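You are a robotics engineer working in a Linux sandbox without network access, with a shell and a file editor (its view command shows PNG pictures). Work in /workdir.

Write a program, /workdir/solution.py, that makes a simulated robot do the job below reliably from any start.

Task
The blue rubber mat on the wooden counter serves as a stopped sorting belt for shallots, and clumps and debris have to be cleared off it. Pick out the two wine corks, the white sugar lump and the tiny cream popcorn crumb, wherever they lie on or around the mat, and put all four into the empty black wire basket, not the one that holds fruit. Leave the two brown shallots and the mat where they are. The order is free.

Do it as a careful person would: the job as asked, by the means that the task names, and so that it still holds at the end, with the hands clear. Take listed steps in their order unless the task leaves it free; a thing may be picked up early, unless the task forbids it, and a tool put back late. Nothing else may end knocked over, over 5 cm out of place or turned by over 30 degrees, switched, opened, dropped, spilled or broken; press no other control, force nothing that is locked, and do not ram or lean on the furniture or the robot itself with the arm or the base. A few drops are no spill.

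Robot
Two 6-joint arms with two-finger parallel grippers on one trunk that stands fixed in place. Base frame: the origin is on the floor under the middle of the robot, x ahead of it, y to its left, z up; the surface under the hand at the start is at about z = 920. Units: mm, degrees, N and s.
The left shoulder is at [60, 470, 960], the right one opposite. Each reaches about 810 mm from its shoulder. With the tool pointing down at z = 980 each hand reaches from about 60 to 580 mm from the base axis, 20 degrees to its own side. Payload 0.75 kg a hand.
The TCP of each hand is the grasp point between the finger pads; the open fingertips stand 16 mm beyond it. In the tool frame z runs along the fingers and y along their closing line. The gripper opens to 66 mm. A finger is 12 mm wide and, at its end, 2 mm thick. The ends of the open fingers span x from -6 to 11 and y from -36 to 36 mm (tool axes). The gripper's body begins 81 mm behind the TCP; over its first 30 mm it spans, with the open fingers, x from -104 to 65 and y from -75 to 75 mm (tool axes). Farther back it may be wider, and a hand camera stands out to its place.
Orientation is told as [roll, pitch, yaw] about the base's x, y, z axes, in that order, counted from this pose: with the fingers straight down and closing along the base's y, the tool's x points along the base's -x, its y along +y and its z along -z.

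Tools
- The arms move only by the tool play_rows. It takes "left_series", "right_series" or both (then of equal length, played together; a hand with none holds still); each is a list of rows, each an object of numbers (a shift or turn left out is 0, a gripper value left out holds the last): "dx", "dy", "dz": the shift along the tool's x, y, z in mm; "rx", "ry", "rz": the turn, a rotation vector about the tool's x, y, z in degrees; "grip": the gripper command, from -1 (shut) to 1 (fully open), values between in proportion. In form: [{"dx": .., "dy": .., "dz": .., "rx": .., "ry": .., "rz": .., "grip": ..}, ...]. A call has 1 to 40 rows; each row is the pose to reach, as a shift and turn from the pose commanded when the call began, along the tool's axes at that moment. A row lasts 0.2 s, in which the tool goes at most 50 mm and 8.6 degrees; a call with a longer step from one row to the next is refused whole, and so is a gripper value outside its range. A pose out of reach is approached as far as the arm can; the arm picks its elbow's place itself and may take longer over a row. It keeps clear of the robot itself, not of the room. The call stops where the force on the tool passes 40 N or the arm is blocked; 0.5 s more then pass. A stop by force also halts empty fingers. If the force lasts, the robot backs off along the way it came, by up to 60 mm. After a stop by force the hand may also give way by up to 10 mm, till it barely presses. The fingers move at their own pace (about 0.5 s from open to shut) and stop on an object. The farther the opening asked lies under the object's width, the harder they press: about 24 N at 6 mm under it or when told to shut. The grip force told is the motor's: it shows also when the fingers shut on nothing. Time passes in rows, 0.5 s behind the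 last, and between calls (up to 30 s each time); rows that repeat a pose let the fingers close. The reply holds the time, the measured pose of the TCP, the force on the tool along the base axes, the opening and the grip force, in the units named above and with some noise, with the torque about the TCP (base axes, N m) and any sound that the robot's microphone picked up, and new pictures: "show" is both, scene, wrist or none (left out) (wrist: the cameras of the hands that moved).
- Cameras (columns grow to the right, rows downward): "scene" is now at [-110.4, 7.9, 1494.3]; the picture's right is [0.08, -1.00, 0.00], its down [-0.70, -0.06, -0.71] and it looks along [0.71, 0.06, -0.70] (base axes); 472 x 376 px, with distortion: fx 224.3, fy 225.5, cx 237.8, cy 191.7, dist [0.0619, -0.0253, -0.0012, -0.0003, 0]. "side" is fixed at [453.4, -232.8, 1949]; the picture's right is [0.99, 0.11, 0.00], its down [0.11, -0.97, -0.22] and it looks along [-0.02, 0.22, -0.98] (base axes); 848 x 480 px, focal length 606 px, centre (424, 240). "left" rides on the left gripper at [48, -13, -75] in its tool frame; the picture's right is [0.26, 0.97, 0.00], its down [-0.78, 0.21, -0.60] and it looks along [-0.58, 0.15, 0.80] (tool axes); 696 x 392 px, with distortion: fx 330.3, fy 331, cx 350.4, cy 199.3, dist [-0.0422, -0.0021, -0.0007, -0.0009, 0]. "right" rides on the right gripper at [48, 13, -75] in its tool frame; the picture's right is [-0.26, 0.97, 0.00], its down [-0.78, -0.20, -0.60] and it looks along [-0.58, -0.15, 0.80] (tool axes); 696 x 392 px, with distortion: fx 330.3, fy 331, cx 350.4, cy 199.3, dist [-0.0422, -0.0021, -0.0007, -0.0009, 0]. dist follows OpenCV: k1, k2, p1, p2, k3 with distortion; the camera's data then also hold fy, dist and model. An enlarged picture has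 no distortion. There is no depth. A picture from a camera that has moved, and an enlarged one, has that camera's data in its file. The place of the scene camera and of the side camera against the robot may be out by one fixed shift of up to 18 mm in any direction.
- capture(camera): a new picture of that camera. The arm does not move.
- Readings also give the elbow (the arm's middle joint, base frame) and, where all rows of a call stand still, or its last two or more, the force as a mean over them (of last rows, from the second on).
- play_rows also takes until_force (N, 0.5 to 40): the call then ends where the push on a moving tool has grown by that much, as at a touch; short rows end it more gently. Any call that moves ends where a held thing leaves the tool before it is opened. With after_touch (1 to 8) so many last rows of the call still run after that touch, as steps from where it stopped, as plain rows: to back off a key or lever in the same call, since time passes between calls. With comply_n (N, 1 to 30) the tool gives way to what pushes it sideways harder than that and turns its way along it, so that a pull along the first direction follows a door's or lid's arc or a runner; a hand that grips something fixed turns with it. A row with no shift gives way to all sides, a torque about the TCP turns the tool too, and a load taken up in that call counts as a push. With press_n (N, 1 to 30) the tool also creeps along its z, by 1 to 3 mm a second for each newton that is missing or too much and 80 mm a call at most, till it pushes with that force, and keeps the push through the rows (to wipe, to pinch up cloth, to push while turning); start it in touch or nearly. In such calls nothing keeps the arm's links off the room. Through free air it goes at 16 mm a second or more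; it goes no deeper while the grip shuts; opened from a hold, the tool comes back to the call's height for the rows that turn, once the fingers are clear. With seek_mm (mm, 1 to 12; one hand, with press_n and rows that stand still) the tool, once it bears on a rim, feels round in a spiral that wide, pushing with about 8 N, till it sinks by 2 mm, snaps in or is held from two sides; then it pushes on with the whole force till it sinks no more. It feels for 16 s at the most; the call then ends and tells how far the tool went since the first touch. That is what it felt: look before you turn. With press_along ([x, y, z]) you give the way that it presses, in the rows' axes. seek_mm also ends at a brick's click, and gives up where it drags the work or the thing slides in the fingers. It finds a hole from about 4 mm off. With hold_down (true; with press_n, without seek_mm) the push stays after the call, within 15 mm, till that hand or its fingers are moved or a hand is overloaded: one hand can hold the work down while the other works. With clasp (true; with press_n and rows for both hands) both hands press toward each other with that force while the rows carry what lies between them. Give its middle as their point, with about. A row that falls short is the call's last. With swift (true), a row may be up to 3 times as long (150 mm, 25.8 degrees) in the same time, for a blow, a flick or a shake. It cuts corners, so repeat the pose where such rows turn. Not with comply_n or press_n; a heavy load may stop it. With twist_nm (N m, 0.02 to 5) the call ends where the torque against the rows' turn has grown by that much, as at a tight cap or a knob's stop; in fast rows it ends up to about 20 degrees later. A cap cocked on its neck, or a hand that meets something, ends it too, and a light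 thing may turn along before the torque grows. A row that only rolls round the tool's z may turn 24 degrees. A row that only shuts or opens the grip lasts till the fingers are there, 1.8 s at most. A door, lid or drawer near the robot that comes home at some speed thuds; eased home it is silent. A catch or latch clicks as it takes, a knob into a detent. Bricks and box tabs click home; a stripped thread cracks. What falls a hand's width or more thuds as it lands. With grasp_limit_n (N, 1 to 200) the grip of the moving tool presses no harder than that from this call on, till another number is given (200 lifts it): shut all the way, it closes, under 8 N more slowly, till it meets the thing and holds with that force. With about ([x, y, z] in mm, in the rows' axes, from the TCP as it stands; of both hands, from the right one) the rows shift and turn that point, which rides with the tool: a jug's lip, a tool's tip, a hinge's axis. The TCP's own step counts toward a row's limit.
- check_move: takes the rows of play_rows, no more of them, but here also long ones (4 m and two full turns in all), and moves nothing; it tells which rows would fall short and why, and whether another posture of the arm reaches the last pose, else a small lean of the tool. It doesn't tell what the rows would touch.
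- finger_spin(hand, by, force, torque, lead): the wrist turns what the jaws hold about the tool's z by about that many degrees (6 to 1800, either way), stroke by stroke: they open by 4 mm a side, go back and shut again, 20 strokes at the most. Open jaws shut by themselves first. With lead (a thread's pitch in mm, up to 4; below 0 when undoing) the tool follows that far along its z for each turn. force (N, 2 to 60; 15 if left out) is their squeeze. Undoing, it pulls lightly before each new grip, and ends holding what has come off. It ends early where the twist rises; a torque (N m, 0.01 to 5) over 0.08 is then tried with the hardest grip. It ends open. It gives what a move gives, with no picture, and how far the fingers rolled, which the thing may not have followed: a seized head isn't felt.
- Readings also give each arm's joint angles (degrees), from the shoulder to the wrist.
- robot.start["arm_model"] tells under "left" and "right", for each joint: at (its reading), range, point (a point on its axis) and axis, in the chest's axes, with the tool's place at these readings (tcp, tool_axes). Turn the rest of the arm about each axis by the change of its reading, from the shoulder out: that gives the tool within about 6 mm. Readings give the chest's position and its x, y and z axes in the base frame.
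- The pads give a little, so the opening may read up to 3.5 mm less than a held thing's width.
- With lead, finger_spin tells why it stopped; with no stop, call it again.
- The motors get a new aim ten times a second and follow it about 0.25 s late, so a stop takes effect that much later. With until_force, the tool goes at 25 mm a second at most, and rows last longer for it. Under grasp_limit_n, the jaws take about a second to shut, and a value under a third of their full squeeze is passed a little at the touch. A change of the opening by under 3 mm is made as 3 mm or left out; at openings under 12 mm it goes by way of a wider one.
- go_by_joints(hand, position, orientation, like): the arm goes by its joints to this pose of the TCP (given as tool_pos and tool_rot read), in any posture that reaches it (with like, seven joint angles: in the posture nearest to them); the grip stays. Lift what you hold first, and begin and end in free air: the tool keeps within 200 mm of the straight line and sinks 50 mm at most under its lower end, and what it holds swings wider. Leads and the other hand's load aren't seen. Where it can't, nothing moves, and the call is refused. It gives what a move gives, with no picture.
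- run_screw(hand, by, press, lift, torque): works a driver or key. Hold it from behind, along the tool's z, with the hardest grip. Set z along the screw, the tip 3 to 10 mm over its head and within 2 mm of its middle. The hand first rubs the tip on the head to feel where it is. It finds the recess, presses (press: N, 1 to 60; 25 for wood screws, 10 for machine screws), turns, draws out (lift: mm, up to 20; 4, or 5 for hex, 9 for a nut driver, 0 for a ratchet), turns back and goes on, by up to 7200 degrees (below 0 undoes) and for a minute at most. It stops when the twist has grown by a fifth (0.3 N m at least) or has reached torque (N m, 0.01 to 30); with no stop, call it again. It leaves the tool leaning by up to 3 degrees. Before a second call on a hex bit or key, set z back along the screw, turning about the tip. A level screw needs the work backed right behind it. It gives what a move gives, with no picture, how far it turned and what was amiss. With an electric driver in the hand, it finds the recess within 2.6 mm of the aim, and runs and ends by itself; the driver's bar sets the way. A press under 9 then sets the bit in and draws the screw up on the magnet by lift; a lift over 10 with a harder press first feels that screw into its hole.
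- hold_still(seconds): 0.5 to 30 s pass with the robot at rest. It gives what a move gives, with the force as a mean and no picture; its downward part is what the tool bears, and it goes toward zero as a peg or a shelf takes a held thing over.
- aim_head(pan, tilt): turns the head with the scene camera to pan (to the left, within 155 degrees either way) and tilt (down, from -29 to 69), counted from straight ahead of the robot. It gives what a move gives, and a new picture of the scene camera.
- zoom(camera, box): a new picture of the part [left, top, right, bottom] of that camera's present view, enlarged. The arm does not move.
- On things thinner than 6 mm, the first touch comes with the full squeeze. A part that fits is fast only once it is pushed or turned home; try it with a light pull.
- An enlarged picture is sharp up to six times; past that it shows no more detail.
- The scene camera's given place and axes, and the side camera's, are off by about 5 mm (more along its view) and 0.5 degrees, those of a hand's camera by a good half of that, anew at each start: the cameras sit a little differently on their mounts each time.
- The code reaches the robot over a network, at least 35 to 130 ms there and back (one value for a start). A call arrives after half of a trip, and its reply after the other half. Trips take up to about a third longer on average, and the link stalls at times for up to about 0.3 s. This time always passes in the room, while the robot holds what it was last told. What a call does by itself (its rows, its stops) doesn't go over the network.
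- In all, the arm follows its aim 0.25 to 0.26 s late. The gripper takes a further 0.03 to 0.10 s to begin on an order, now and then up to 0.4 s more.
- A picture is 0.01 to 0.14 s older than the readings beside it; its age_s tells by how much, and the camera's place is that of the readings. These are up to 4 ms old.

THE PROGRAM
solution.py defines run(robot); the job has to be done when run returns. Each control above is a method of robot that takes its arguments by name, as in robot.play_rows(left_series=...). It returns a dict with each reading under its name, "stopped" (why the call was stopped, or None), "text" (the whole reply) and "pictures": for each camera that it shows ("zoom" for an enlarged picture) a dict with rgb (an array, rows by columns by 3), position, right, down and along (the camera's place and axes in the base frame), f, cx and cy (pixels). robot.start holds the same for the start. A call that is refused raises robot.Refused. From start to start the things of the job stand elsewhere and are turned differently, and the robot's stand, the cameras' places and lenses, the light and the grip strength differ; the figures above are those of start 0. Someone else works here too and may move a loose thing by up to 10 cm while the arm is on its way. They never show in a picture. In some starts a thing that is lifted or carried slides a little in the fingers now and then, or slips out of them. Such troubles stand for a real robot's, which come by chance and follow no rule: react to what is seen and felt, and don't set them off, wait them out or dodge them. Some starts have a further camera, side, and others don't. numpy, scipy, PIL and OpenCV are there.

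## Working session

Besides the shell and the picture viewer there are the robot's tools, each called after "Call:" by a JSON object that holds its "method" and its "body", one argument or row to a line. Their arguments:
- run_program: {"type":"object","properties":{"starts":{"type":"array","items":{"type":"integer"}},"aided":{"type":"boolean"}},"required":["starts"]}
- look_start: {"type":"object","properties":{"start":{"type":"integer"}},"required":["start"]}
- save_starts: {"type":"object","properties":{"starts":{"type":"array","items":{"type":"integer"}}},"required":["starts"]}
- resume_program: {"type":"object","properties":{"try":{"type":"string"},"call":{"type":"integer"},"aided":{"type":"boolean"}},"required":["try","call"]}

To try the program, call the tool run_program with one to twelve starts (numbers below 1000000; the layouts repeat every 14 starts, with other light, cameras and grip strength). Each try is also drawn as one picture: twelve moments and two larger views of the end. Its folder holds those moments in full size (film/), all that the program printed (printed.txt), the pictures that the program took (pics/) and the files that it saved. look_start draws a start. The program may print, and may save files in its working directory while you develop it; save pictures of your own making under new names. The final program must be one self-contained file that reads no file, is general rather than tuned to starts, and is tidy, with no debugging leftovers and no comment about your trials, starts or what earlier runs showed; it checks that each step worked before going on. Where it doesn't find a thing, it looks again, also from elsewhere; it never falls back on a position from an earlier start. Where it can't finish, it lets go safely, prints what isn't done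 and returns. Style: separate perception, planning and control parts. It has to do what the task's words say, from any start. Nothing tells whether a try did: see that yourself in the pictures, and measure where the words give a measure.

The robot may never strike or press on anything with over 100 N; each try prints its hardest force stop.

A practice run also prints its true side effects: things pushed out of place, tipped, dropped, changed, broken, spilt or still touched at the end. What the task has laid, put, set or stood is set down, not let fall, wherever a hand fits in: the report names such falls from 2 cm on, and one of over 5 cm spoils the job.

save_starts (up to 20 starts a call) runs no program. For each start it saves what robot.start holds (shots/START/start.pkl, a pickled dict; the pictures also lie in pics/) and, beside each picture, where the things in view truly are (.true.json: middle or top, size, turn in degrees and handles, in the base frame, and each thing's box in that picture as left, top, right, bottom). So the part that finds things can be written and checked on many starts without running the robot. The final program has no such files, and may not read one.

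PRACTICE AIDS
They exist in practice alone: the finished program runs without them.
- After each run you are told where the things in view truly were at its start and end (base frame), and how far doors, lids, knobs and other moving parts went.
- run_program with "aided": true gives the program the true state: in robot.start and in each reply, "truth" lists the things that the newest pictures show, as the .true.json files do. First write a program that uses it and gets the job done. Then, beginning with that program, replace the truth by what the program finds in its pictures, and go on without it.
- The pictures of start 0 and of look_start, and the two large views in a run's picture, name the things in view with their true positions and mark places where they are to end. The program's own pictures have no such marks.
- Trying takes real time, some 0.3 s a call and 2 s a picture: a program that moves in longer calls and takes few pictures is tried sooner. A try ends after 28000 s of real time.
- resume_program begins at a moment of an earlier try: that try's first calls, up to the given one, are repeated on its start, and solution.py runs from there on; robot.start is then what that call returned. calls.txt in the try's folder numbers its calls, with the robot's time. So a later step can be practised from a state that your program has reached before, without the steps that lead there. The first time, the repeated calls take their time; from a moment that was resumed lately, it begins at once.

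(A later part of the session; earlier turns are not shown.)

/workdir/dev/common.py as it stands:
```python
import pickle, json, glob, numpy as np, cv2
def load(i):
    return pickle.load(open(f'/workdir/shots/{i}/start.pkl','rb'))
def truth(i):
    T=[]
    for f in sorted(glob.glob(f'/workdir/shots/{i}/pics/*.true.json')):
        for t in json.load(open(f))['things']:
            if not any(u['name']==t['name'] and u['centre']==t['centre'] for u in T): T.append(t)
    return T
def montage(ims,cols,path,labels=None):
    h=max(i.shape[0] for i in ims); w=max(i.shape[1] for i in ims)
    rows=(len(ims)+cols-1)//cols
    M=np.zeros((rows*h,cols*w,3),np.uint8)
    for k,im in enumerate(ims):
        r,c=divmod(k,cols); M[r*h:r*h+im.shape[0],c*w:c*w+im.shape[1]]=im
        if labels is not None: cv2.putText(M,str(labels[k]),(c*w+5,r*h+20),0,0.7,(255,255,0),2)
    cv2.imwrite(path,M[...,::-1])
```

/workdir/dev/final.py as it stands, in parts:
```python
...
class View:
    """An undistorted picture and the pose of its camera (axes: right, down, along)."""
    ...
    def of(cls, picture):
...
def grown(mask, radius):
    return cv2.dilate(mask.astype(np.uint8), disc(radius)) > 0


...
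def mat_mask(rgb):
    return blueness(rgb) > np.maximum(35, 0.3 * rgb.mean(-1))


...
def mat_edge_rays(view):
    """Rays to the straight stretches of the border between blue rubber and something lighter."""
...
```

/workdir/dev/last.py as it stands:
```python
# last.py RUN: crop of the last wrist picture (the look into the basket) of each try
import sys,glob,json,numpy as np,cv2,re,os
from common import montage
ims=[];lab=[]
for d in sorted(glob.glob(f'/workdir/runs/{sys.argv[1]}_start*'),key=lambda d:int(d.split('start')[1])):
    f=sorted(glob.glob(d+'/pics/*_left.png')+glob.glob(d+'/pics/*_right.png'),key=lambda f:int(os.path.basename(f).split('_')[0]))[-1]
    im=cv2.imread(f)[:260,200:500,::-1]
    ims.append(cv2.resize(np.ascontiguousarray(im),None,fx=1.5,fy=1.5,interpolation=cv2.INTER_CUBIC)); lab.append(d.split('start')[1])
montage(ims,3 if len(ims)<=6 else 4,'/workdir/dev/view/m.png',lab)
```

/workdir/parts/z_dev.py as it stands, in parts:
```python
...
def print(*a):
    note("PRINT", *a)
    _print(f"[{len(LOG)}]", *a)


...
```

Call:
{"method": "run_program", "body": {
  "starts": [85,87,90,91,93,94,95,96,92,86,89,97]
}}

```text
start 85: the program ran to its end; ended at 367 s after 218 calls; force stops 0; side effects: none; picture: runs/019_start85/film.png
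truly, at the start (base frame, mm): wine cork middle [392.0, 209.0, 944.0], turned 3.0 degrees; mesh basket middle [560.0, -102.0, 973.0], turned -90.0 degrees; wine cork middle [635.0, 243.0, 944.0], turned -170.0 degrees; popcorn crumb middle [379.0, 145.0, 928.0], turned -158.0 degrees; sugar lump middle [535.0, 141.0, 929.0], turned -24.0 degrees; shallot middle [421.0, 305.0, 937.0], turned -90.0 degrees; apple middle [561.0, -398.0, 956.0], turned -95.0 degrees; drying mat middle [500.0, 203.0, 921.0], turned -90.0 degrees; apple middle [602.0, -463.0, 957.0], turned -87.0 degrees; fruit basket middle [610.0, -407.0, 988.0], turned -90.0 degrees; apple middle [619.0, -356.0, 959.0], turned -72.0 degrees; orange middle [664.0, -415.0, 961.0], turned -91.0 degrees; shallot middle [624.0, 309.0, 936.0], turned -90.0 degrees
truly, at the end (base frame, mm): wine cork middle [575.0, -66.0, 945.0], turned -46.0 degrees; mesh basket middle [560.0, -102.0, 973.0], turned -90.0 degrees; wine cork middle [556.0, -132.0, 945.0], turned 136.0 degrees; popcorn crumb middle [547.0, -78.0, 929.0], turned -139.0 degrees; sugar lump middle [587.0, -103.0, 930.0], turned -56.0 degrees; shallot middle [421.0, 305.0, 937.0], turned -90.0 degrees; apple middle [561.0, -398.0, 956.0], turned -95.0 degrees; apple middle [602.0, -463.0, 957.0], turned -87.0 degrees; fruit basket middle [610.0, -407.0, 988.0], turned -90.0 degrees; apple middle [619.0, -356.0, 959.0], turned -72.0 degrees; drying mat middle [500.0, 203.0, 921.0], turned -90.0 degrees
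Done: both corks, the sugar lump and the popcorn crumb are in the basket.

start 87: the program ran to its end; ended at 423 s after 236 calls; force stops 0; side effects: none; picture: runs/019_start87/film.png
truly, at the start (base frame, mm): wine cork middle [592.0, 56.0, 944.0], turned -19.0 degrees; mesh basket middle [600.0, -108.0, 973.0], turned -178.0 degrees; wine cork middle [541.0, 195.0, 944.0], turned -65.0 degrees; popcorn crumb middle [487.0, 204.0, 928.0], turned 158.0 degrees; sugar lump middle [534.0, 80.0, 929.0], turned -13.0 degrees; shallot middle [500.0, 277.0, 937.0], turned -90.0 degrees; apple middle [640.0, -426.0, 956.0], turned -95.0 degrees; drying mat middle [579.0, 175.0, 921.0], turned -90.0 degrees; fruit basket middle [689.0, -435.0, 988.0], turned -90.0 degrees; apple middle [681.0, -491.0, 957.0], turned -87.0 degrees
truly, at the end (base frame, mm): wine cork middle [598.0, -137.0, 945.0], turned -42.0 degrees; mesh basket middle [600.0, -108.0, 973.0], turned -178.0 degrees; wine cork middle [574.0, -82.0, 945.0], turned -62.0 degrees; sugar lump middle [624.0, -113.0, 930.0], turned -59.0 degrees; shallot middle [500.0, 277.0, 937.0], turned -90.0 degrees; apple middle [640.0, -426.0, 956.0], turned -95.0 degrees
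truly, parts that move: peninsula cabinet top drawer slides from 0 (shut) to 434 (open) mm: 0 at the start, 0 to 0 on the way, 0 at the end
Done: both corks, the sugar lump and the popcorn crumb are in the basket.

start 90: the program ran to its end; ended at 293 s after 176 calls; force stops 0; side effects: none; picture: runs/019_start90/film.png
truly, at the start (base frame, mm): wine cork middle [390.0, -14.0, 944.0], turned 160.0 degrees; mesh basket middle [559.0, -213.0, 973.0], turned 93.0 degrees; wine cork middle [630.0, 74.0, 944.0], turned -38.0 degrees; popcorn crumb middle [411.0, 39.0, 928.0], turned 79.0 degrees; sugar lump middle [434.0, -12.0, 929.0], turned -143.0 degrees; apple middle [593.0, -526.0, 956.0], turned -95.0 degrees; fruit basket middle [642.0, -535.0, 988.0], turned -90.0 degrees; shallot middle [453.0, 177.0, 937.0], turned -90.0 degrees; apple middle [651.0, -484.0, 959.0], turned -72.0 degrees; apple middle [634.0, -591.0, 957.0], turned -87.0 degrees
truly, at the end (base frame, mm): wine cork middle [538.0, -190.0, 945.0], turned 135.0 degrees; mesh basket middle [559.0, -213.0, 973.0], turned 93.0 degrees; wine cork middle [528.0, -239.0, 945.0], turned -52.0 degrees; popcorn crumb middle [563.0, -238.0, 929.0], turned 26.0 degrees; sugar lump middle [583.0, -202.0, 930.0], turned -154.0 degrees; apple middle [593.0, -526.0, 956.0], turned -95.0 degrees; shallot middle [453.0, 177.0, 937.0], turned -90.0 degrees; fruit basket middle [642.0, -535.0, 988.0], turned -90.0 degrees; apple middle [651.0, -484.0, 959.0], turned -72.0 degrees; apple middle [634.0, -591.0, 957.0], turned -87.0 degrees
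truly, parts that move: peninsula cabinet top drawer slides from 0 (shut) to 434 (open) mm: 0 at the start, 0 to 0 on the way, 0 at the end
Done: both corks, the sugar lump and the popcorn crumb are in the basket.

start 91: the program ran to its end; ended at 444 s after 255 calls; force stops 0; side effects: none; picture: runs/019_start91/film.png
truly, at the start (base frame, mm): wine cork middle [489.0, 131.0, 944.0], turned 27.0 degrees; mesh basket middle [509.0, -112.0, 973.0], turned 173.0 degrees; wine cork middle [542.0, 151.0, 944.0], turned -77.0 degrees; popcorn crumb middle [360.0, 220.0, 928.0], turned -164.0 degrees; sugar lump middle [433.0, 208.0, 929.0], turned 87.0 degrees; apple middle [523.0, -426.0, 956.0], turned -95.0 degrees; shallot middle [383.0, 277.0, 937.0], turned -90.0 degrees; fruit basket middle [572.0, -435.0, 988.0], turned -90.0 degrees; apple middle [564.0, -491.0, 957.0], turned -87.0 degrees; apple middle [581.0, -384.0, 959.0], turned -72.0 degrees; drying mat middle [462.0, 175.0, 921.0], turned -90.0 degrees; orange middle [626.0, -443.0, 961.0], turned -91.0 degrees; shallot middle [586.0, 281.0, 936.0], turned -90.0 degrees
truly, at the end (base frame, mm): wine cork middle [490.0, -92.0, 945.0], turned 37.0 degrees; mesh basket middle [509.0, -112.0, 973.0], turned 173.0 degrees; wine cork middle [496.0, -146.0, 945.0], turned -180.0 degrees; popcorn crumb middle [527.0, -135.0, 929.0], turned 127.0 degrees; sugar lump middle [533.0, -96.0, 930.0], turned 38.0 degrees; shallot middle [383.0, 277.0, 937.0], turned -90.0 degrees; apple middle [523.0, -426.0, 956.0], turned -95.0 degrees; fruit basket middle [572.0, -435.0, 988.0], turned -90.0 degrees; apple middle [564.0, -491.0, 957.0], turned -87.0 degrees; apple middle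 [581.0, -384.0, 959.0], turned -72.0 degrees; orange middle [626.0, -443.0, 961.0], turned -91.0 degrees; drying mat middle [462.0, 175.0, 921.0], turned -90.0 degrees; shallot middle [586.0, 281.0, 936.0], turned -90.0 degrees
truly, parts that move: peninsula cabinet top drawer slides from 0 (shut) to 434 (open) mm: 0 at the start, 0 to 0 on the way, 0 at the end
Setback: no sure hold of the popcorn crumb, with the fingers 14 mm apart.
Done: both corks, the sugar lump and the popcorn crumb are in the basket.

start 93: the program ran to its end; ended at 346 s after 199 calls; force stops 0; side effects: none; picture: runs/019_start93/film.png
truly, at the start (base frame, mm): wine cork middle [400.0, 52.0, 944.0], turned -90.0 degrees; mesh basket middle [610.0, -213.0, 973.0], turned -90.0 degrees; wine cork middle [496.0, 55.0, 944.0], turned -94.0 degrees; popcorn crumb middle [560.0, 57.0, 928.0], turned 167.0 degrees; sugar lump middle [514.0, 107.0, 929.0], turned -16.0 degrees; apple middle [611.0, -509.0, 956.0], turned -95.0 degrees; shallot middle [471.0, 194.0, 937.0], turned -90.0 degrees; fruit basket middle [660.0, -518.0, 988.0], turned -90.0 degrees; apple middle [652.0, -574.0, 957.0], turned -87.0 degrees; apple middle [669.0, -467.0, 959.0], turned -72.0 degrees
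truly, at the end (base frame, mm): wine cork middle [595.0, -243.0, 945.0], turned -139.0 degrees; mesh basket middle [610.0, -213.0, 973.0], turned -90.0 degrees; wine cork middle [629.0, -190.0, 945.0], turned -77.0 degrees; popcorn crumb middle [595.0, -191.0, 929.0], turned -154.0 degrees; sugar lump middle [633.0, -227.0, 930.0], turned -64.0 degrees; apple middle [611.0, -509.0, 956.0], turned -95.0 degrees; shallot middle [471.0, 194.0, 937.0], turned -90.0 degrees; fruit basket middle [660.0, -518.0, 988.0], turned -90.0 degrees
Done: both corks, the sugar lump and the popcorn crumb are in the basket.

start 94: the program ran to its end; ended at 331 s after 194 calls; force stops 0; side effects: none; picture: runs/019_start94/film.png
truly, at the start (base frame, mm): wine cork middle [437.0, 69.0, 944.0], turned 123.0 degrees; mesh basket middle [516.0, -180.0, 973.0], turned -90.0 degrees; wine cork middle [575.0, 10.0, 944.0], turned 83.0 degrees; popcorn crumb middle [401.0, 77.0, 928.0], turned 131.0 degrees; sugar lump middle [491.0, 171.0, 929.0], turned 170.0 degrees; apple middle [517.0, -476.0, 956.0], turned -95.0 degrees; fruit basket middle [566.0, -485.0, 988.0], turned -90.0 degrees; apple middle [558.0, -541.0, 957.0], turned -87.0 degrees; shallot middle [377.0, 227.0, 937.0], turned -90.0 degrees; apple middle [575.0, -434.0, 959.0], turned -72.0 degrees; orange middle [620.0, -493.0, 961.0], turned -91.0 degrees; shallot middle [580.0, 231.0, 936.0], turned -90.0 degrees; drying mat middle [456.0, 125.0, 921.0], turned -90.0 degrees
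truly, at the end (base frame, mm): wine cork middle [487.0, -190.0, 945.0], turned 82.0 degrees; mesh basket middle [516.0, -180.0, 973.0], turned -90.0 degrees; wine cork middle [531.0, -206.0, 945.0], turned 45.0 degrees; popcorn crumb middle [541.0, -170.0, 929.0], turned 123.0 degrees; sugar lump middle [506.0, -153.0, 930.0], turned 123.0 degrees; apple middle [517.0, -476.0, 956.0], turned -95.0 degrees; shallot middle [377.0, 227.0, 937.0], turned -90.0 degrees; fruit basket middle [566.0, -485.0, 988.0], turned -90.0 degrees; apple middle [558.0, -541.0, 957.0], turned -87.0 degrees; apple middle [575.0, -434.0, 959.0], turned -72.0 degrees; orange middle [620.0, -493.0, 961.0], turned -91.0 degrees
truly, parts that move: peninsula cabinet top drawer slides from 0 (shut) to 434 (open) mm: 0 at the start, 0 to 0 on the way, 0 at the end
Done: both corks, the sugar lump and the popcorn crumb are in the basket.

start 95: the program ran to its end; ended at 85 s after 53 calls; force stops 0; side effects: none; picture: runs/019_start95/film.png
truly, at the start (base frame, mm): wine cork middle [298.0, 46.0, 944.0], turned -126.0 degrees; mesh basket middle [520.0, -130.0, 973.0], turned -90.0 degrees; wine cork middle [413.0, 137.0, 944.0], turned -174.0 degrees; popcorn crumb middle [503.0, 172.0, 928.0], turned -117.0 degrees; sugar lump middle [359.0, 136.0, 929.0], turned 100.0 degrees; shallot middle [381.0, 277.0, 937.0], turned -90.0 degrees; apple middle [521.0, -426.0, 956.0], turned -95.0 degrees; fruit basket middle [570.0, -435.0, 988.0], turned -90.0 degrees; apple middle [562.0, -491.0, 957.0], turned -87.0 degrees; drying mat middle [460.0, 175.0, 921.0], turned -90.0 degrees; apple middle [579.0, -384.0, 959.0], turned -72.0 degrees; orange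 middle [624.0, -443.0, 961.0], turned -91.0 degrees; shallot middle [584.0, 281.0, 936.0], turned -90.0 degrees
truly, at the end (base frame, mm): wine cork middle [298.0, 46.0, 944.0], turned -126.0 degrees; mesh basket middle [520.0, -130.0, 973.0], turned -90.0 degrees; wine cork middle [413.0, 137.0, 944.0], turned -174.0 degrees; popcorn crumb middle [503.0, 172.0, 928.0], turned -117.0 degrees; sugar lump middle [359.0, 136.0, 929.0], turned 100.0 degrees; shallot middle [381.0, 277.0, 937.0], turned -90.0 degrees; apple middle [521.0, -426.0, 956.0], turned -95.0 degrees; fruit basket middle [570.0, -435.0, 988.0], turned -90.0 degrees; apple middle [562.0, -491.0, 957.0], turned -87.0 degrees; apple middle [579.0, -384.0, 959.0], turned -72.0 degrees; orange middle [624.0, -443.0, 961.0], turned -91.0 degrees; drying mat middle [460.0, 175.0, 921.0], turned -90.0 degrees; shallot middle [584.0, 281.0, 936.0], turned -90.0 degrees
truly, parts that move: peninsula cabinet top drawer slides from 0 (shut) to 434 (open) mm: 0 at the start, 0 to 0 on the way, 0 at the end
Stopped: the right hand could not be calibrated against the mat.
Not done. Not seen in the basket: cork, cork, sugar lump, popcorn crumb.

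start 96: the program ran to its end; ended at 441 s after 257 calls; force stops 0; side effects: none; picture: runs/019_start96/film.png
truly, at the start (base frame, mm): wine cork middle [364.0, 114.0, 944.0], turned -58.0 degrees; mesh basket middle [560.0, -111.0, 973.0], turned -90.0 degrees; wine cork middle [667.0, 181.0, 944.0], turned 138.0 degrees; popcorn crumb middle [389.0, 171.0, 928.0], turned 92.0 degrees; sugar lump middle [514.0, 97.0, 929.0], turned -42.0 degrees; shallot middle [421.0, 296.0, 937.0], turned -90.0 degrees; apple middle [561.0, -407.0, 956.0], turned -95.0 degrees; drying mat middle [500.0, 194.0, 921.0], turned -90.0 degrees; fruit basket middle [610.0, -416.0, 988.0], turned -90.0 degrees; apple middle [602.0, -472.0, 957.0], turned -87.0 degrees; apple middle [619.0, -365.0, 959.0], turned -72.0 degrees; orange middle [664.0, -424.0, 961.0], turned -91.0 degrees; shallot middle [624.0, 300.0, 936.0], turned -90.0 degrees
truly, at the end (base frame, mm): wine cork middle [533.0, -96.0, 945.0], turned -58.0 degrees; mesh basket middle [560.0, -111.0, 973.0], turned -90.0 degrees; wine cork middle [551.0, -144.0, 945.0], turned 29.0 degrees; sugar lump middle [575.0, -88.0, 930.0], turned -56.0 degrees; shallot middle [421.0, 296.0, 937.0], turned -90.0 degrees; apple middle [561.0, -407.0, 956.0], turned -95.0 degrees; fruit basket middle [610.0, -416.0, 988.0], turned -90.0 degrees; apple middle [602.0, -472.0, 957.0], turned -87.0 degrees; apple middle [619.0, -365.0, 959.0], turned -72.0 degrees; drying mat middle [500.0, 194.0, 921.0], turned -90.0 degrees
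Setback: no sure hold of the popcorn crumb, with the fingers 14 mm apart.
Setback: no sure hold of the popcorn crumb, with the fingers 15 mm apart.
Done: both corks, the sugar lump and the popcorn crumb are in the basket.

start 92: the program ran to its end; ended at 385 s after 215 calls; force stops 0; side effects: none; picture: runs/019_start92/film.png
truly, at the start (base frame, mm): wine cork middle [428.0, 76.0, 944.0], turned -148.0 degrees; mesh basket middle [655.0, -80.0, 973.0], turned -90.0 degrees; wine cork middle [600.0, 210.0, 944.0], turned 41.0 degrees; popcorn crumb middle [496.0, 248.0, 928.0], turned -78.0 degrees; sugar lump middle [678.0, 117.0, 929.0], turned 11.0 degrees; shallot middle [516.0, 327.0, 937.0], turned -90.0 degrees; apple middle [656.0, -376.0, 956.0], turned -95.0 degrees; apple middle [697.0, -441.0, 957.0], turned -87.0 degrees; fruit basket middle [705.0, -385.0, 988.0], turned -90.0 degrees
truly, at the end (base frame, mm): wine cork middle [688.0, -90.0, 945.0], turned -180.0 degrees; mesh basket middle [655.0, -80.0, 973.0], turned -90.0 degrees; wine cork middle [654.0, -31.0, 945.0], turned 27.0 degrees; popcorn crumb middle [665.0, -80.0, 930.0], turned -35.0 degrees; sugar lump middle [667.0, -54.0, 930.0], turned -47.0 degrees; shallot middle [516.0, 327.0, 937.0], turned -90.0 degrees
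truly, parts that move: peninsula cabinet top drawer slides from 0 (shut) to 434 (open) mm: 0 at the start, 0 to 0 on the way, 0 at the end
Done: both corks, the sugar lump and the popcorn crumb are in the basket.

start 86: the program ran to its end; ended at 385 s after 226 calls; force stops 1, the hardest at 40 N; side effects: none; picture: runs/019_start86/film.png
truly, at the start (base frame, mm): wine cork middle [462.0, 19.0, 944.0], turned -151.0 degrees; mesh basket middle [695.0, -166.0, 973.0], turned -93.0 degrees; wine cork middle [568.0, 128.0, 944.0], turned 25.0 degrees; popcorn crumb middle [463.0, 173.0, 928.0], turned 152.0 degrees; sugar lump middle [666.0, 183.0, 929.0], turned 115.0 degrees; shallot middle [546.0, 227.0, 937.0], turned -90.0 degrees; apple middle [686.0, -476.0, 956.0], turned -95.0 degrees; drying mat middle [625.0, 125.0, 921.0], turned -90.0 degrees
truly, at the end (base frame, mm): wine cork middle [734.0, -195.0, 945.0], turned 169.0 degrees; mesh basket middle [695.0, -166.0, 973.0], turned -93.0 degrees; wine cork middle [703.0, -121.0, 947.0], turned 7.0 degrees; sugar lump middle [712.0, -143.0, 930.0], turned 111.0 degrees; shallot middle [546.0, 227.0, 937.0], turned -90.0 degrees
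Done: both corks, the sugar lump and the popcorn crumb are in the basket.

start 89: the program ran to its end; ended at 461 s after 256 calls; force stops 0; side effects: none; picture: runs/019_start89/film.png
truly, at the start (base frame, mm): wine cork middle [485.0, 278.0, 944.0], turned -133.0 degrees; mesh basket middle [602.0, -30.0, 973.0], turned -90.0 degrees; wine cork middle [618.0, 129.0, 944.0], turned -7.0 degrees; popcorn crumb middle [573.0, 224.0, 928.0], turned -141.0 degrees; sugar lump middle [574.0, 134.0, 929.0], turned -104.0 degrees; shallot middle [463.0, 377.0, 937.0], turned -90.0 degrees; apple middle [603.0, -326.0, 956.0], turned -95.0 degrees; drying mat middle [542.0, 275.0, 921.0], turned -90.0 degrees; apple middle [644.0, -391.0, 957.0], turned -87.0 degrees; fruit basket middle [652.0, -335.0, 988.0], turned -90.0 degrees
truly, at the end (base frame, mm): wine cork middle [638.0, -60.0, 945.0], turned -158.0 degrees; mesh basket middle [602.0, -30.0, 973.0], turned -90.0 degrees; wine cork middle [595.0, 16.0, 947.0], turned 38.0 degrees; sugar lump middle [626.0, -27.0, 930.0], turned -151.0 degrees; shallot middle [463.0, 377.0, 937.0], turned -90.0 degrees; drying mat middle [542.0, 275.0, 921.0], turned -90.0 degrees; apple middle [603.0, -326.0, 956.0], turned -95.0 degrees; apple middle [644.0, -391.0, 957.0], turned -87.0 degrees
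truly, parts that move: peninsula cabinet top drawer slides from 0 (shut) to 434 (open) mm: 0 at the start, 0 to 0 on the way, 0 at the end
Setback: no sure hold of the popcorn crumb, with the fingers 0 mm apart.
Done: both corks, the sugar lump and the popcorn crumb are in the basket.

start 97: the program ran to its end; ended at 414 s after 232 calls; force stops 1, the hardest at 40 N; side effects: none; picture: runs/019_start97/film.png
truly, at the start (base frame, mm): wine cork middle [406.0, 230.0, 944.0], turned 94.0 degrees; mesh basket middle [534.0, -59.0, 973.0], turned -179.0 degrees; wine cork middle [562.0, 316.0, 944.0], turned 111.0 degrees; popcorn crumb middle [512.0, 299.0, 928.0], turned 108.0 degrees; sugar lump middle [551.0, 132.0, 929.0], turned -115.0 degrees; shallot middle [471.0, 331.0, 937.0], turned -90.0 degrees; apple middle [611.0, -372.0, 956.0], turned -95.0 degrees; drying mat middle [550.0, 229.0, 921.0], turned -90.0 degrees; apple middle [652.0, -437.0, 957.0], turned -87.0 degrees; fruit basket middle [660.0, -381.0, 988.0], turned -90.0 degrees; apple middle [669.0, -330.0, 959.0], turned -72.0 degrees
truly, at the end (base frame, mm): wine cork middle [504.0, -60.0, 945.0], turned 130.0 degrees; mesh basket middle [534.0, -59.0, 973.0], turned -179.0 degrees; wine cork middle [557.0, -29.0, 945.0], turned 98.0 degrees; popcorn crumb middle [527.0, -28.0, 929.0], turned 45.0 degrees; sugar lump middle [557.0, -68.0, 930.0], turned -120.0 degrees; shallot middle [471.0, 331.0, 937.0], turned -90.0 degrees; apple middle [611.0, -372.0, 956.0], turned -95.0 degrees; apple middle [652.0, -437.0, 957.0], turned -87.0 degrees; fruit basket middle [660.0, -381.0, 988.0], turned -90.0 degrees; drying mat middle [550.0, 229.0, 921.0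], turned -90.0 degrees
truly, parts that move: peninsula cabinet top drawer slides from 0 (shut) to 434 (open) mm: 0 at the start, 0 to 0 on the way, 0 at the end
Setback: no sure hold of the popcorn crumb, with the fingers 15 mm apart.
Done: both corks, the sugar lump and the popcorn crumb are in the basket.
```

```bash
cd /workdir/dev; python3 - <<'E'
import cv2,numpy as np,glob
from common import montage
fs=sorted(glob.glob('/workdir/runs/019_start95/pics/*_right.png'))
ims=[cv2.resize(cv2.imread(f)[...,::-1],(464,261)) for f in fs]
montage(ims,3,'/workdir/dev/view/c.png',[f.split('/')[-1] for f in fs])
E
python3 last.py 019; cat ../runs/019_start95/calls.txt | tr '\n' ';'; ls ../runs/019_start95/pics | grep png | tr '\n' ' '; ls /workdir/dev
```

```text
1 2.8 s play_rows;2 4.0 s aim_head;3 4.2 s zoom;4 4.6 s zoom;5 4.9 s zoom;6 5.3 s zoom;7 9.4 s play_rows;8 10.6 s hold_still;9 10.8 s capture;10 14.2 s play_rows;11 15.5 s hold_still;12 15.7 s capture;13 19.8 s play_rows;14 21.0 s hold_still;15 21.1 s capture;16 24.0 s play_rows;17 25.3 s hold_still;18 25.4 s capture;19 28.1 s play_rows;20 29.3 s hold_still;21 29.5 s capture;22 33.8 s play_rows;23 35.0 s hold_still;24 35.2 s capture;25 41.4 s play_rows;26 45.7 s play_rows;27 46.9 s hold_still;28 47.1 s capture;29 50.4 s play_rows;30 51.6 s hold_still;31 51.7 s capture;32 54.9 s play_rows;33 56.1 s hold_still;34 56.2 s capture;35 58.5 s play_rows;36 59.8 s hold_still;37 59.9 s capture;38 62.6 s play_rows;39 63.8 s hold_still;40 64.0 s capture;41 67.1 s play_rows;42 68.3 s hold_still;43 68.4 s capture;44 72.1 s play_rows;45 73.3 s hold_still;46 73.5 s capture;47 76.0 s play_rows;48 77.2 s hold_still;49 77.4 s capture;50 79.3 s play_rows;51 80.5 s hold_still;52 80.7 s capture;53 85.1 s play_rows;000_left.png 000_right.png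 000_scene.png 000_side.png 002_scene.png 003_zoom.png 004_zoom.png 005_zoom.png 006_zoom.png 010_left.png 014_left.png 018_left.png 021_left.png 025_left.png 029_left.png 035_right.png 038_right.png 042_right.png 045_right.png 049_right.png 053_right.png 057_right.png 061_right.png 064_right.png b2.py
bas.py
bowl.py
bowl2.py
bowlpics.pkl
cal0.pkl
cal9.pkl
chk.py
chk2.py
chk3.py
chk4.py
common.py
cr.py
crumbs.pkl
e1.py
ed.py
edge.py
final.py
fing.py
fr.py
fr2.py
fr3.py
geo.py
kin.py
land.py
last.py
lib0.py
model.py
model2.py
model3.py
moves.py
pics.py
r1.py
r2.py
t1.py
t2.py
t3.py
t4.py
t5.py
t6.py
t7.py
t8.py
t9.py
view
w1.py
w2.py
w3.py
wood.py
```

View /workdir/dev/view/c.png

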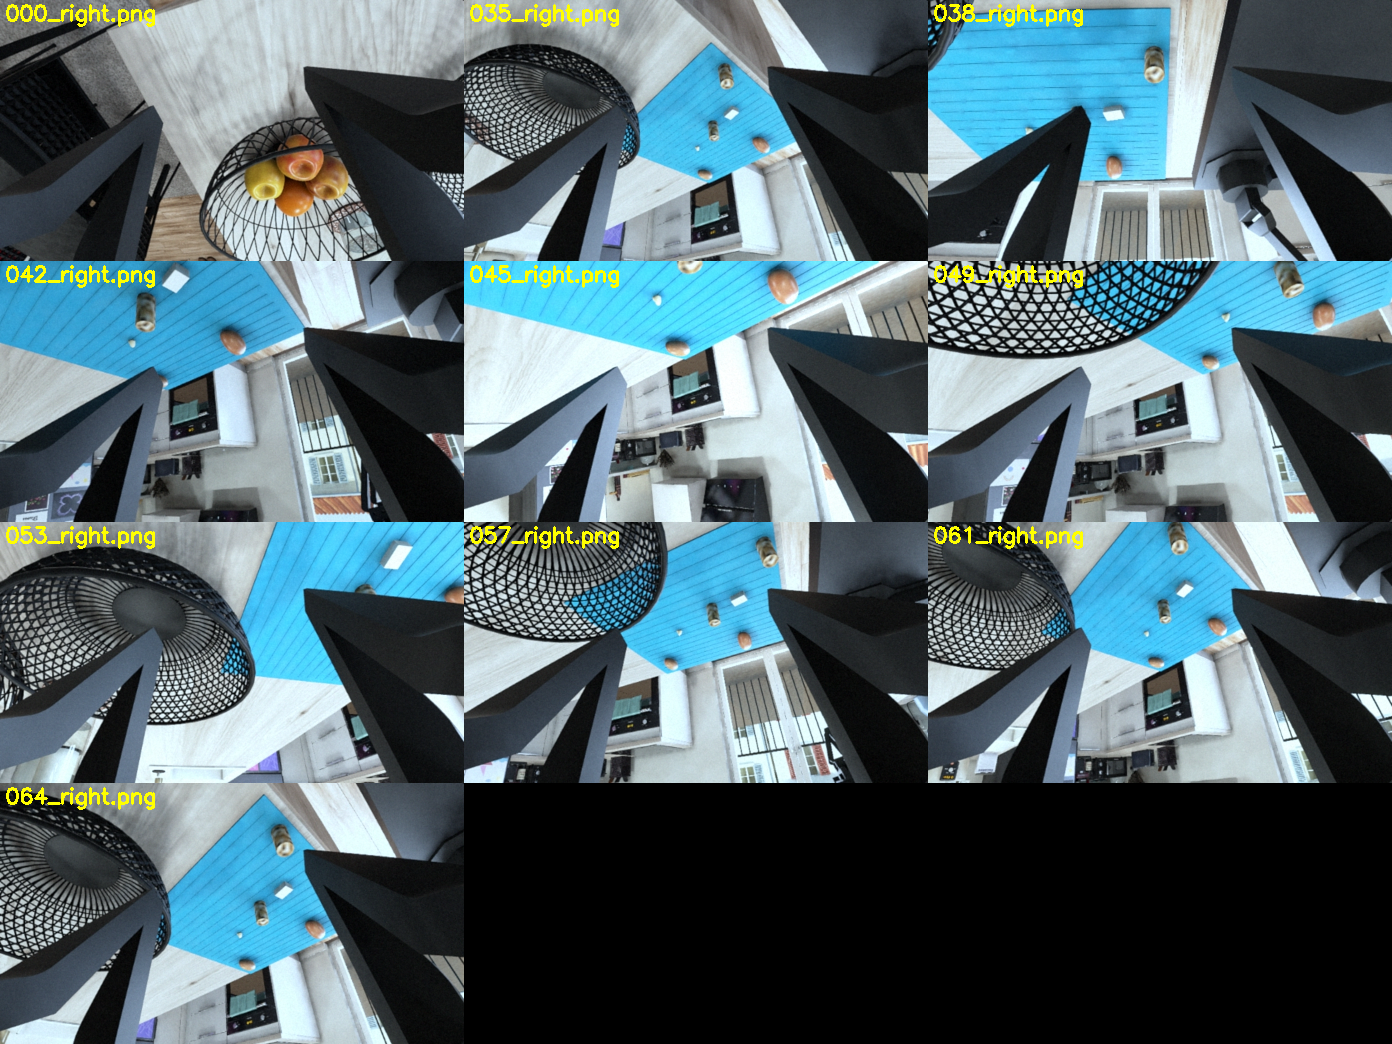

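View /workdir/dev/view/m.png

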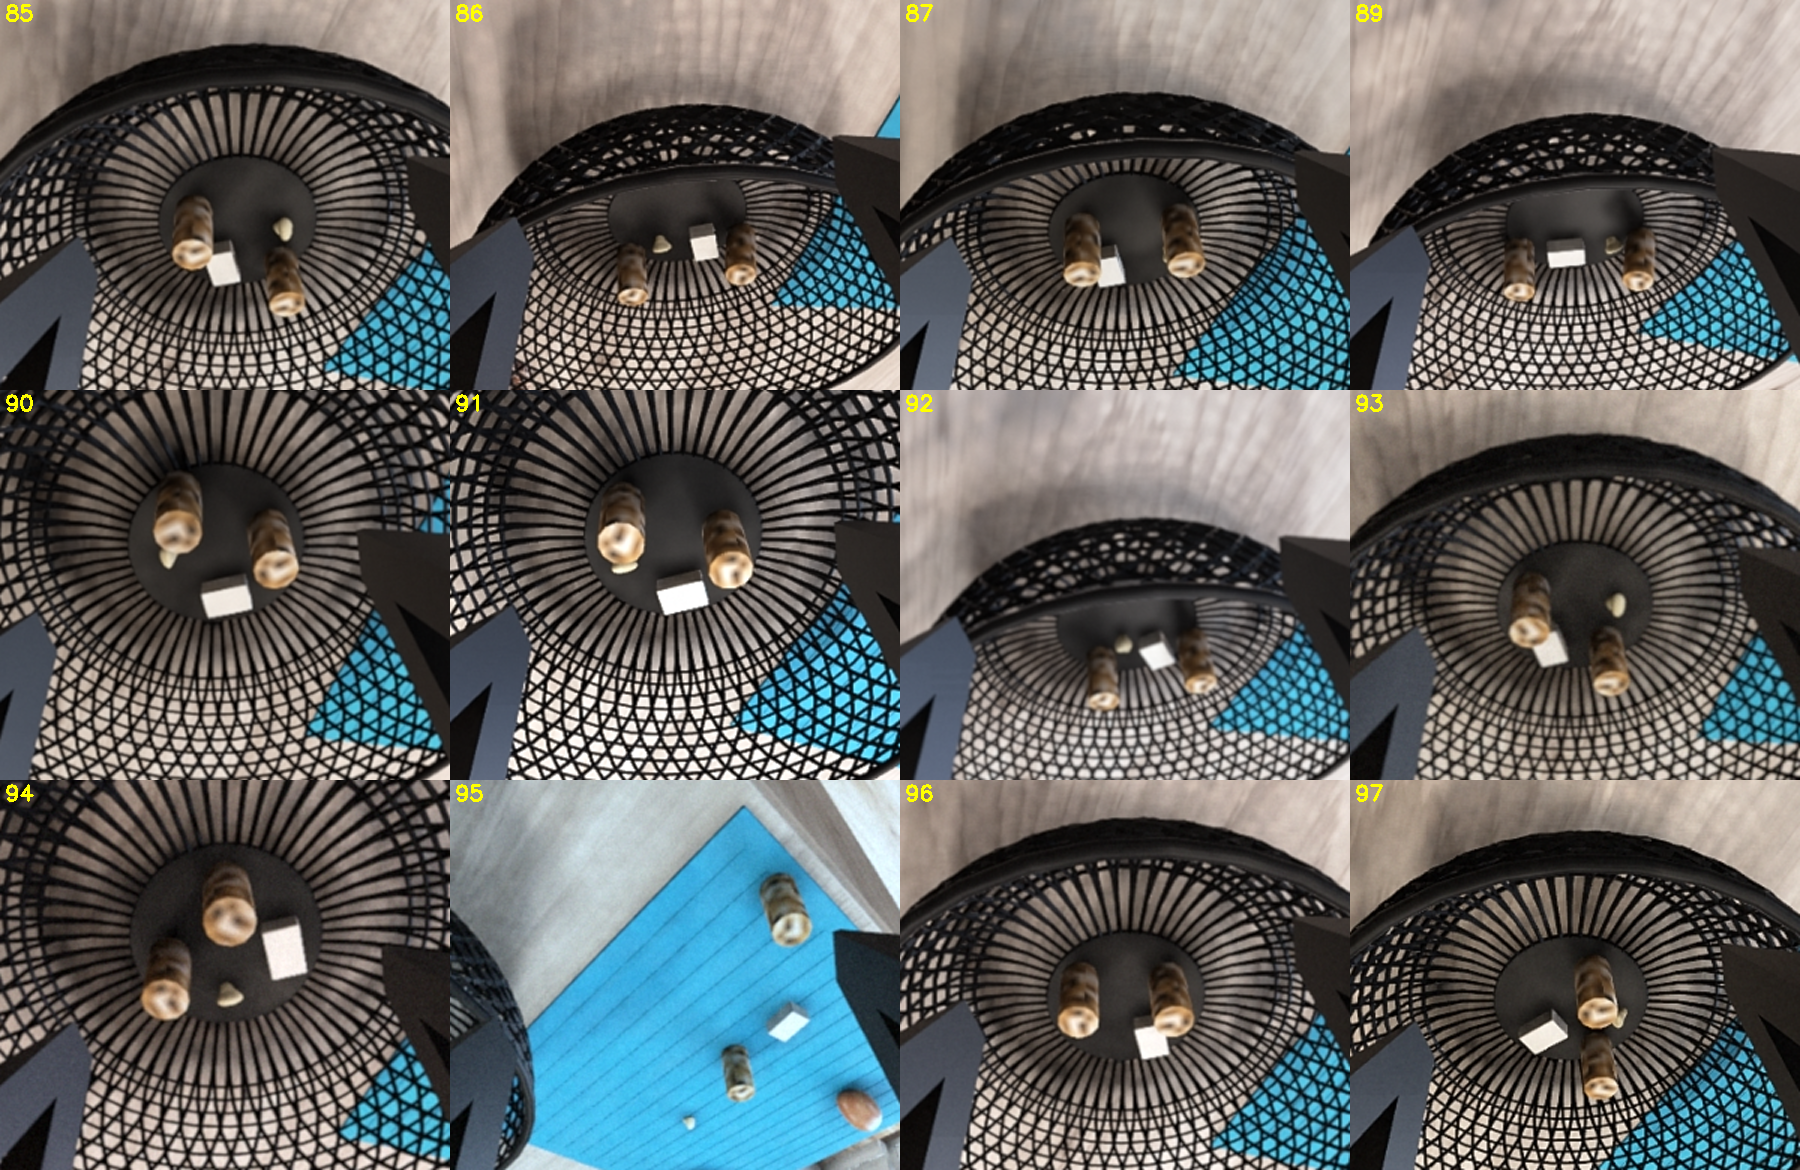

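```bash
cd /workdir/dev; export OMP_NUM_THREADS=1 OPENBLAS_NUM_THREADS=1; cat common.py | head -60; cat last.py; cat ../runs/019_start95/pics/035_right.json; python3 - <<'E'
import json,glob,cv2,numpy as np
from final import *
def load(f):
    d=json.load(open(f[:-4]+'.json')); d['rgb']=cv2.imread(f)[...,::-1].copy(); return d
for run in ('019_start95','019_start96'):
  for f in sorted(glob.glob(f'/workdir/runs/{run}/pics/0[0-5]*_[rl]*.png')):
    try: v=View.of(load(f))
    except KeyError as e: print('key',e); break
    m=mat_mask(v.rgb.astype(np.float32))
    ring=grown(m,12)&~grown(m,5)&(v.rgb.mean(-1)>120)
    print(run,f.split('/')[-1],len(mat_edge_rays(v)),np.median(v.rgb[m],0) if m.any() else None,np.median(v.rgb[ring],0) if ring.any() else None)
E
```

```text
import pickle, json, glob, numpy as np, cv2
def load(i):
    return pickle.load(open(f'/workdir/shots/{i}/start.pkl','rb'))
def truth(i):
    T=[]
    for f in sorted(glob.glob(f'/workdir/shots/{i}/pics/*.true.json')):
        for t in json.load(open(f))['things']:
            if not any(u['name']==t['name'] and u['centre']==t['centre'] for u in T): T.append(t)
    return T
def montage(ims,cols,path,labels=None):
    h=max(i.shape[0] for i in ims); w=max(i.shape[1] for i in ims)
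    rows=(len(ims)+cols-1)//cols
    M=np.zeros((rows*h,cols*w,3),np.uint8)
    for k,im in enumerate(ims):
        r,c=divmod(k,cols); M[r*h:r*h+im.shape[0],c*w:c*w+im.shape[1]]=im
        if labels is not None: cv2.putText(M,str(labels[k]),(c*w+5,r*h+20),0,0.7,(255,255,0),2)
    cv2.imwrite(path,M[...,::-1])
# last.py RUN: crop of the last wrist picture (the look into the basket) of each try
import sys,glob,json,numpy as np,cv2,re,os
from common import montage
ims=[];lab=[]
for d in sorted(glob.glob(f'/workdir/runs/{sys.argv[1]}_start*'),key=lambda d:int(d.split('start')[1])):
    f=sorted(glob.glob(d+'/pics/*_left.png')+glob.glob(d+'/pics/*_right.png'),key=lambda f:int(os.path.basename(f).split('_')[0]))[-1]
    im=cv2.imread(f)[:260,200:500,::-1]
    ims.append(cv2.resize(np.ascontiguousarray(im),None,fx=1.5,fy=1.5,interpolation=cv2.INTER_CUBIC)); lab.append(d.split('start')[1])
montage(ims,3 if len(ims)<=6 else 4,'/workdir/dev/view/m.png',lab)
{"position": [166.6, -160.7, 1246.5], "right": [-0.6834, 0.7267, 0.0697], "down": [0.4926, 0.3886, 0.7787], "along": [0.5388, 0.5665, -0.6235], "f": 330.3, "cx": 350.4, "cy": 199.3, "fy": 331.0, "dist": [-0.0422, -0.0021, -0.0007, -0.0009, 0], "model": "radial", "age_s": 0.025}019_start95 000_left.png 84 [ 42. 121. 150.] [182. 159. 146.]
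019_start95 000_right.png 0 None None
019_start95 010_left.png 86 [ 63. 167. 195.] [207. 181. 164.]
019_start95 014_left.png 41 [ 49. 137. 169.] [184. 152. 132.]
019_start95 018_left.png 54 [ 59. 164. 189.] [204. 189. 180.]
019_start95 021_left.png 80 [ 67. 168. 194.] [208. 192. 182.]
019_start95 025_left.png 61 [ 69. 170. 198.] [201. 182. 169.]
019_start95 029_left.png 74 [ 63. 168. 195.] [198. 182. 171.]
019_start95 035_right.png 6 [ 69. 188. 235.] [190. 202. 202.]
019_start95 038_right.png 22 [ 69. 193. 242.] [201. 212. 215.]
019_start95 042_right.png 9 [ 54. 161. 210.] [184. 197. 201.]
019_start95 045_right.png 26 [ 80. 221. 254.] [215. 217. 218.]
019_start95 049_right.png 13 [ 80. 199. 243.] [194. 195. 197.]
019_start95 053_right.png 0 [ 71. 199. 250.] [204. 215. 218.]
019_start95 057_right.png 4 [ 70. 185. 234.] [197. 206. 210.]
019_start96 000_left.png 101 [ 55. 150. 182.] [204. 185. 172.]
019_start96 000_right.png 0 None None
019_start96 010_left.png 71 [ 75. 195. 229.] [243. 225. 212.]
019_start96 014_left.png 39 [ 54. 147. 178.] [199. 184. 173.]
019_start96 018_left.png 49 [ 81. 217. 250.] [254. 238. 224.]
019_start96 021_left.png 73 [ 82. 200. 230.] [237. 222. 210.]
019_start96 025_left.png 59 [ 85. 203. 233.] [237.  220.5 208. ]
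019_start96 029_left.png 70 [ 70. 181. 213.] [211. 193. 179.]
019_start96 035_right.png 66 [ 74. 178. 209.] [217. 205. 198.]
019_start96 038_right.png 99 [ 62. 154. 187.] [198. 184. 174.]
019_start96 042_right.png 66 [ 67. 168. 203.] [212. 199. 191.]
019_start96 045_right.png 69 [ 81. 196. 228.] [235.5 224.  216. ]
019_start96 049_right.png 30 [ 90. 187. 216.] [231. 221. 215.]
019_start96 053_right.png 50 [ 71. 171. 202.] [205. 191. 180.]
```

```bash
cd /workdir/dev; python3 - <<'E'
import cv2,numpy as np,glob,json
from common import montage
ims=[];lab=[]
for s in (87,96):
    fs=sorted(glob.glob(f'/workdir/runs/019_start{s}/pics/*_right.png'))
    keep=[]
    for f in fs[7:]:
        d=json.load(open(f[:-4]+'.json'))
        if d['position'][2]>1120 and d['position'][1]<-100: keep.append(f)
    for f in keep[-4:]:
        ims.append(cv2.resize(cv2.imread(f)[0:260,180:520,::-1],None,fx=1.3,fy=1.3)); lab.append(f'{s} '+f.split('/')[-1])
montage(ims,4,'/workdir/dev/view/m.png',lab)
E
```

```text
(no output)
```

View /workdir/dev/view/m.png

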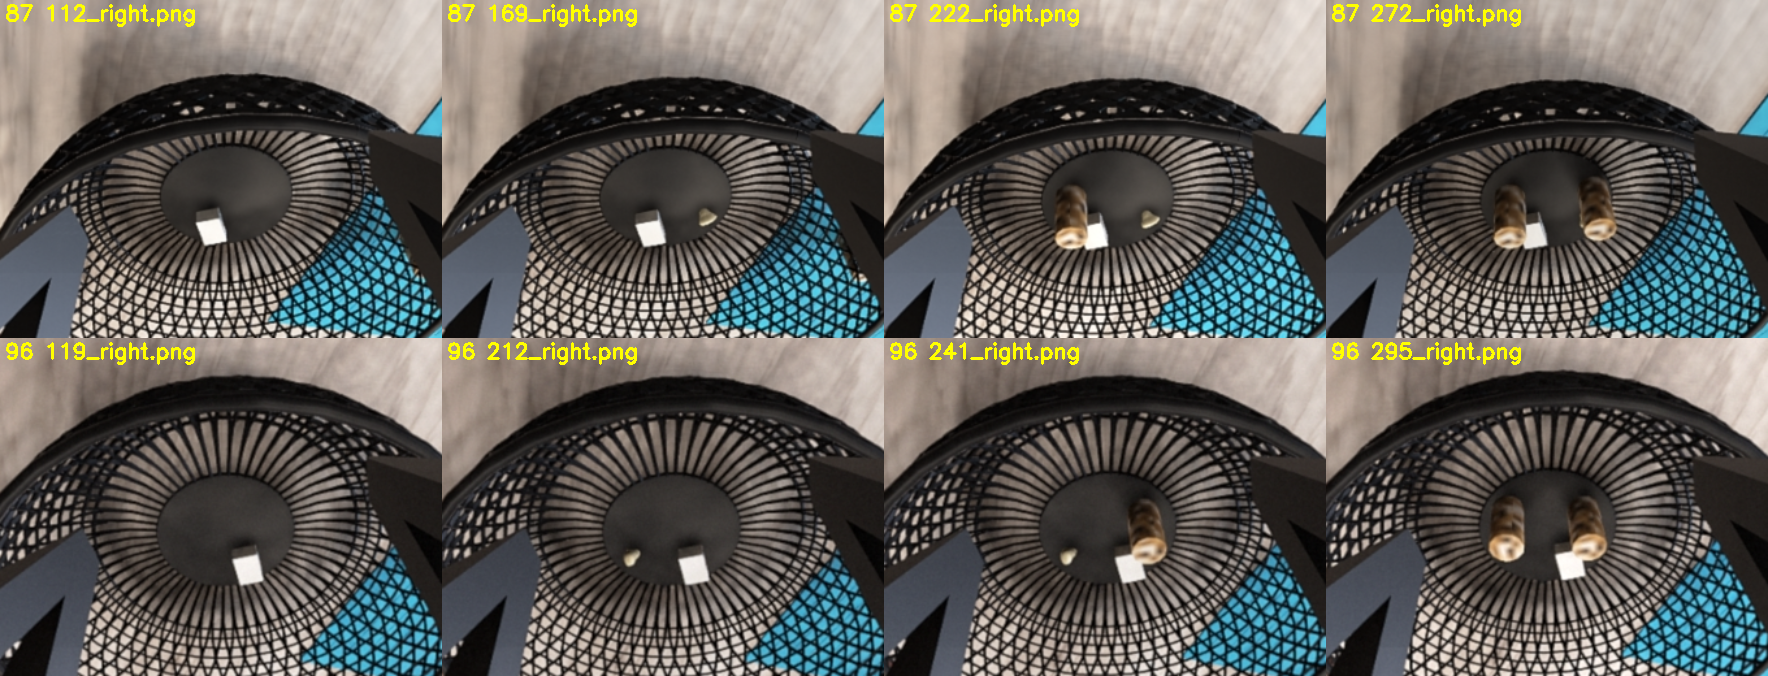

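Call:
{"method": "save_starts", "body": {
  "starts": [1000,1001,1002,1003,1004,1005,1006,1007,1008,1009,1010,1011,1012,1013,1014,1015,1016,1017,1018,1019]
}}

```text
shots/1000: start.pkl, pics/000_scene.true.json, pics/000_right.true.json, pics/000_left.true.json, pics/000_side.true.json
shots/1001: start.pkl, pics/000_scene.true.json, pics/000_right.true.json, pics/000_left.true.json, pics/000_side.true.json
shots/1002: start.pkl, pics/000_scene.true.json, pics/000_right.true.json, pics/000_left.true.json, pics/000_side.true.json
shots/1003: start.pkl, pics/000_scene.true.json, pics/000_right.true.json, pics/000_left.true.json, pics/000_side.true.json
shots/1004: start.pkl, pics/000_scene.true.json, pics/000_right.true.json, pics/000_left.true.json, pics/000_side.true.json
shots/1005: start.pkl, pics/000_scene.true.json, pics/000_right.true.json, pics/000_left.true.json, pics/000_side.true.json
shots/1006: start.pkl, pics/000_scene.true.json, pics/000_right.true.json, pics/000_left.true.json, pics/000_side.true.json
shots/1007: start.pkl, pics/000_scene.true.json, pics/000_right.true.json, pics/000_left.true.json, pics/000_side.true.json
shots/1008: start.pkl, pics/000_scene.true.json, pics/000_right.true.json, pics/000_left.true.json, pics/000_side.true.json
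shots/1009: start.pkl, pics/000_scene.true.json, pics/000_right.true.json, pics/000_left.true.json, pics/000_side.true.json
shots/1010: start.pkl, pics/000_scene.true.json, pics/000_right.true.json, pics/000_left.true.json, pics/000_side.true.json
shots/1011: start.pkl, pics/000_scene.true.json, pics/000_right.true.json, pics/000_left.true.json, pics/000_side.true.json
shots/1012: start.pkl, pics/000_scene.true.json, pics/000_right.true.json, pics/000_left.true.json, pics/000_side.true.json
shots/1013: start.pkl, pics/000_scene.true.json, pics/000_right.true.json, pics/000_left.true.json, pics/000_side.true.json
shots/1014: start.pkl, pics/000_scene.true.json, pics/000_right.true.json, pics/000_left.true.json, pics/000_side.true.json
shots/1015: start.pkl, pics/000_scene.true.json, pics/000_right.true.json, pics/000_left.true.json, pics/000_side.true.json
shots/1016: start.pkl, pics/000_scene.true.json, pics/000_right.true.json, pics/000_left.true.json, pics/000_side.true.json
shots/1017: start.pkl, pics/000_scene.true.json, pics/000_right.true.json, pics/000_left.true.json, pics/000_side.true.json
shots/1018: start.pkl, pics/000_scene.true.json, pics/000_right.true.json, pics/000_left.true.json, pics/000_side.true.json
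shots/1019: start.pkl, pics/000_scene.true.json, pics/000_right.true.json, pics/000_left.true.json, pics/000_side.true.json
```

Call:
{"method": "save_starts", "body": {
  "starts": [1020,1021,1022,1023,1024,1025,1026,1027,1028,1029,1030,1031,1032,1033,1034,1035,1036,1037,1038,1039]
}}

```text
shots/1020: start.pkl, pics/000_scene.true.json, pics/000_right.true.json, pics/000_left.true.json, pics/000_side.true.json
shots/1021: start.pkl, pics/000_scene.true.json, pics/000_right.true.json, pics/000_left.true.json, pics/000_side.true.json
shots/1022: start.pkl, pics/000_scene.true.json, pics/000_right.true.json, pics/000_left.true.json, pics/000_side.true.json
shots/1023: start.pkl, pics/000_scene.true.json, pics/000_right.true.json, pics/000_left.true.json, pics/000_side.true.json
shots/1024: start.pkl, pics/000_scene.true.json, pics/000_right.true.json, pics/000_left.true.json, pics/000_side.true.json
shots/1025: start.pkl, pics/000_scene.true.json, pics/000_right.true.json, pics/000_left.true.json, pics/000_side.true.json
shots/1026: start.pkl, pics/000_scene.true.json, pics/000_right.true.json, pics/000_left.true.json, pics/000_side.true.json
shots/1027: start.pkl, pics/000_scene.true.json, pics/000_right.true.json, pics/000_left.true.json, pics/000_side.true.json
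shots/1028: start.pkl, pics/000_scene.true.json, pics/000_right.true.json, pics/000_left.true.json, pics/000_side.true.json
shots/1029: start.pkl, pics/000_scene.true.json, pics/000_right.true.json, pics/000_left.true.json, pics/000_side.true.json
shots/1030: start.pkl, pics/000_scene.true.json, pics/000_right.true.json, pics/000_left.true.json, pics/000_side.true.json
shots/1031: start.pkl, pics/000_scene.true.json, pics/000_right.true.json, pics/000_left.true.json, pics/000_side.true.json
shots/1032: start.pkl, pics/000_scene.true.json, pics/000_right.true.json, pics/000_left.true.json, pics/000_side.true.json
shots/1033: start.pkl, pics/000_scene.true.json, pics/000_right.true.json, pics/000_left.true.json, pics/000_side.true.json
shots/1034: start.pkl, pics/000_scene.true.json, pics/000_right.true.json, pics/000_left.true.json, pics/000_side.true.json
shots/1035: start.pkl, pics/000_scene.true.json, pics/000_right.true.json, pics/000_left.true.json, pics/000_side.true.json
shots/1036: start.pkl, pics/000_scene.true.json, pics/000_right.true.json, pics/000_left.true.json, pics/000_side.true.json
shots/1037: start.pkl, pics/000_scene.true.json, pics/000_right.true.json, pics/000_left.true.json, pics/000_side.true.json
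shots/1038: start.pkl, pics/000_scene.true.json, pics/000_right.true.json, pics/000_left.true.json, pics/000_side.true.json
shots/1039: start.pkl, pics/000_scene.true.json, pics/000_right.true.json, pics/000_left.true.json, pics/000_side.true.json
```

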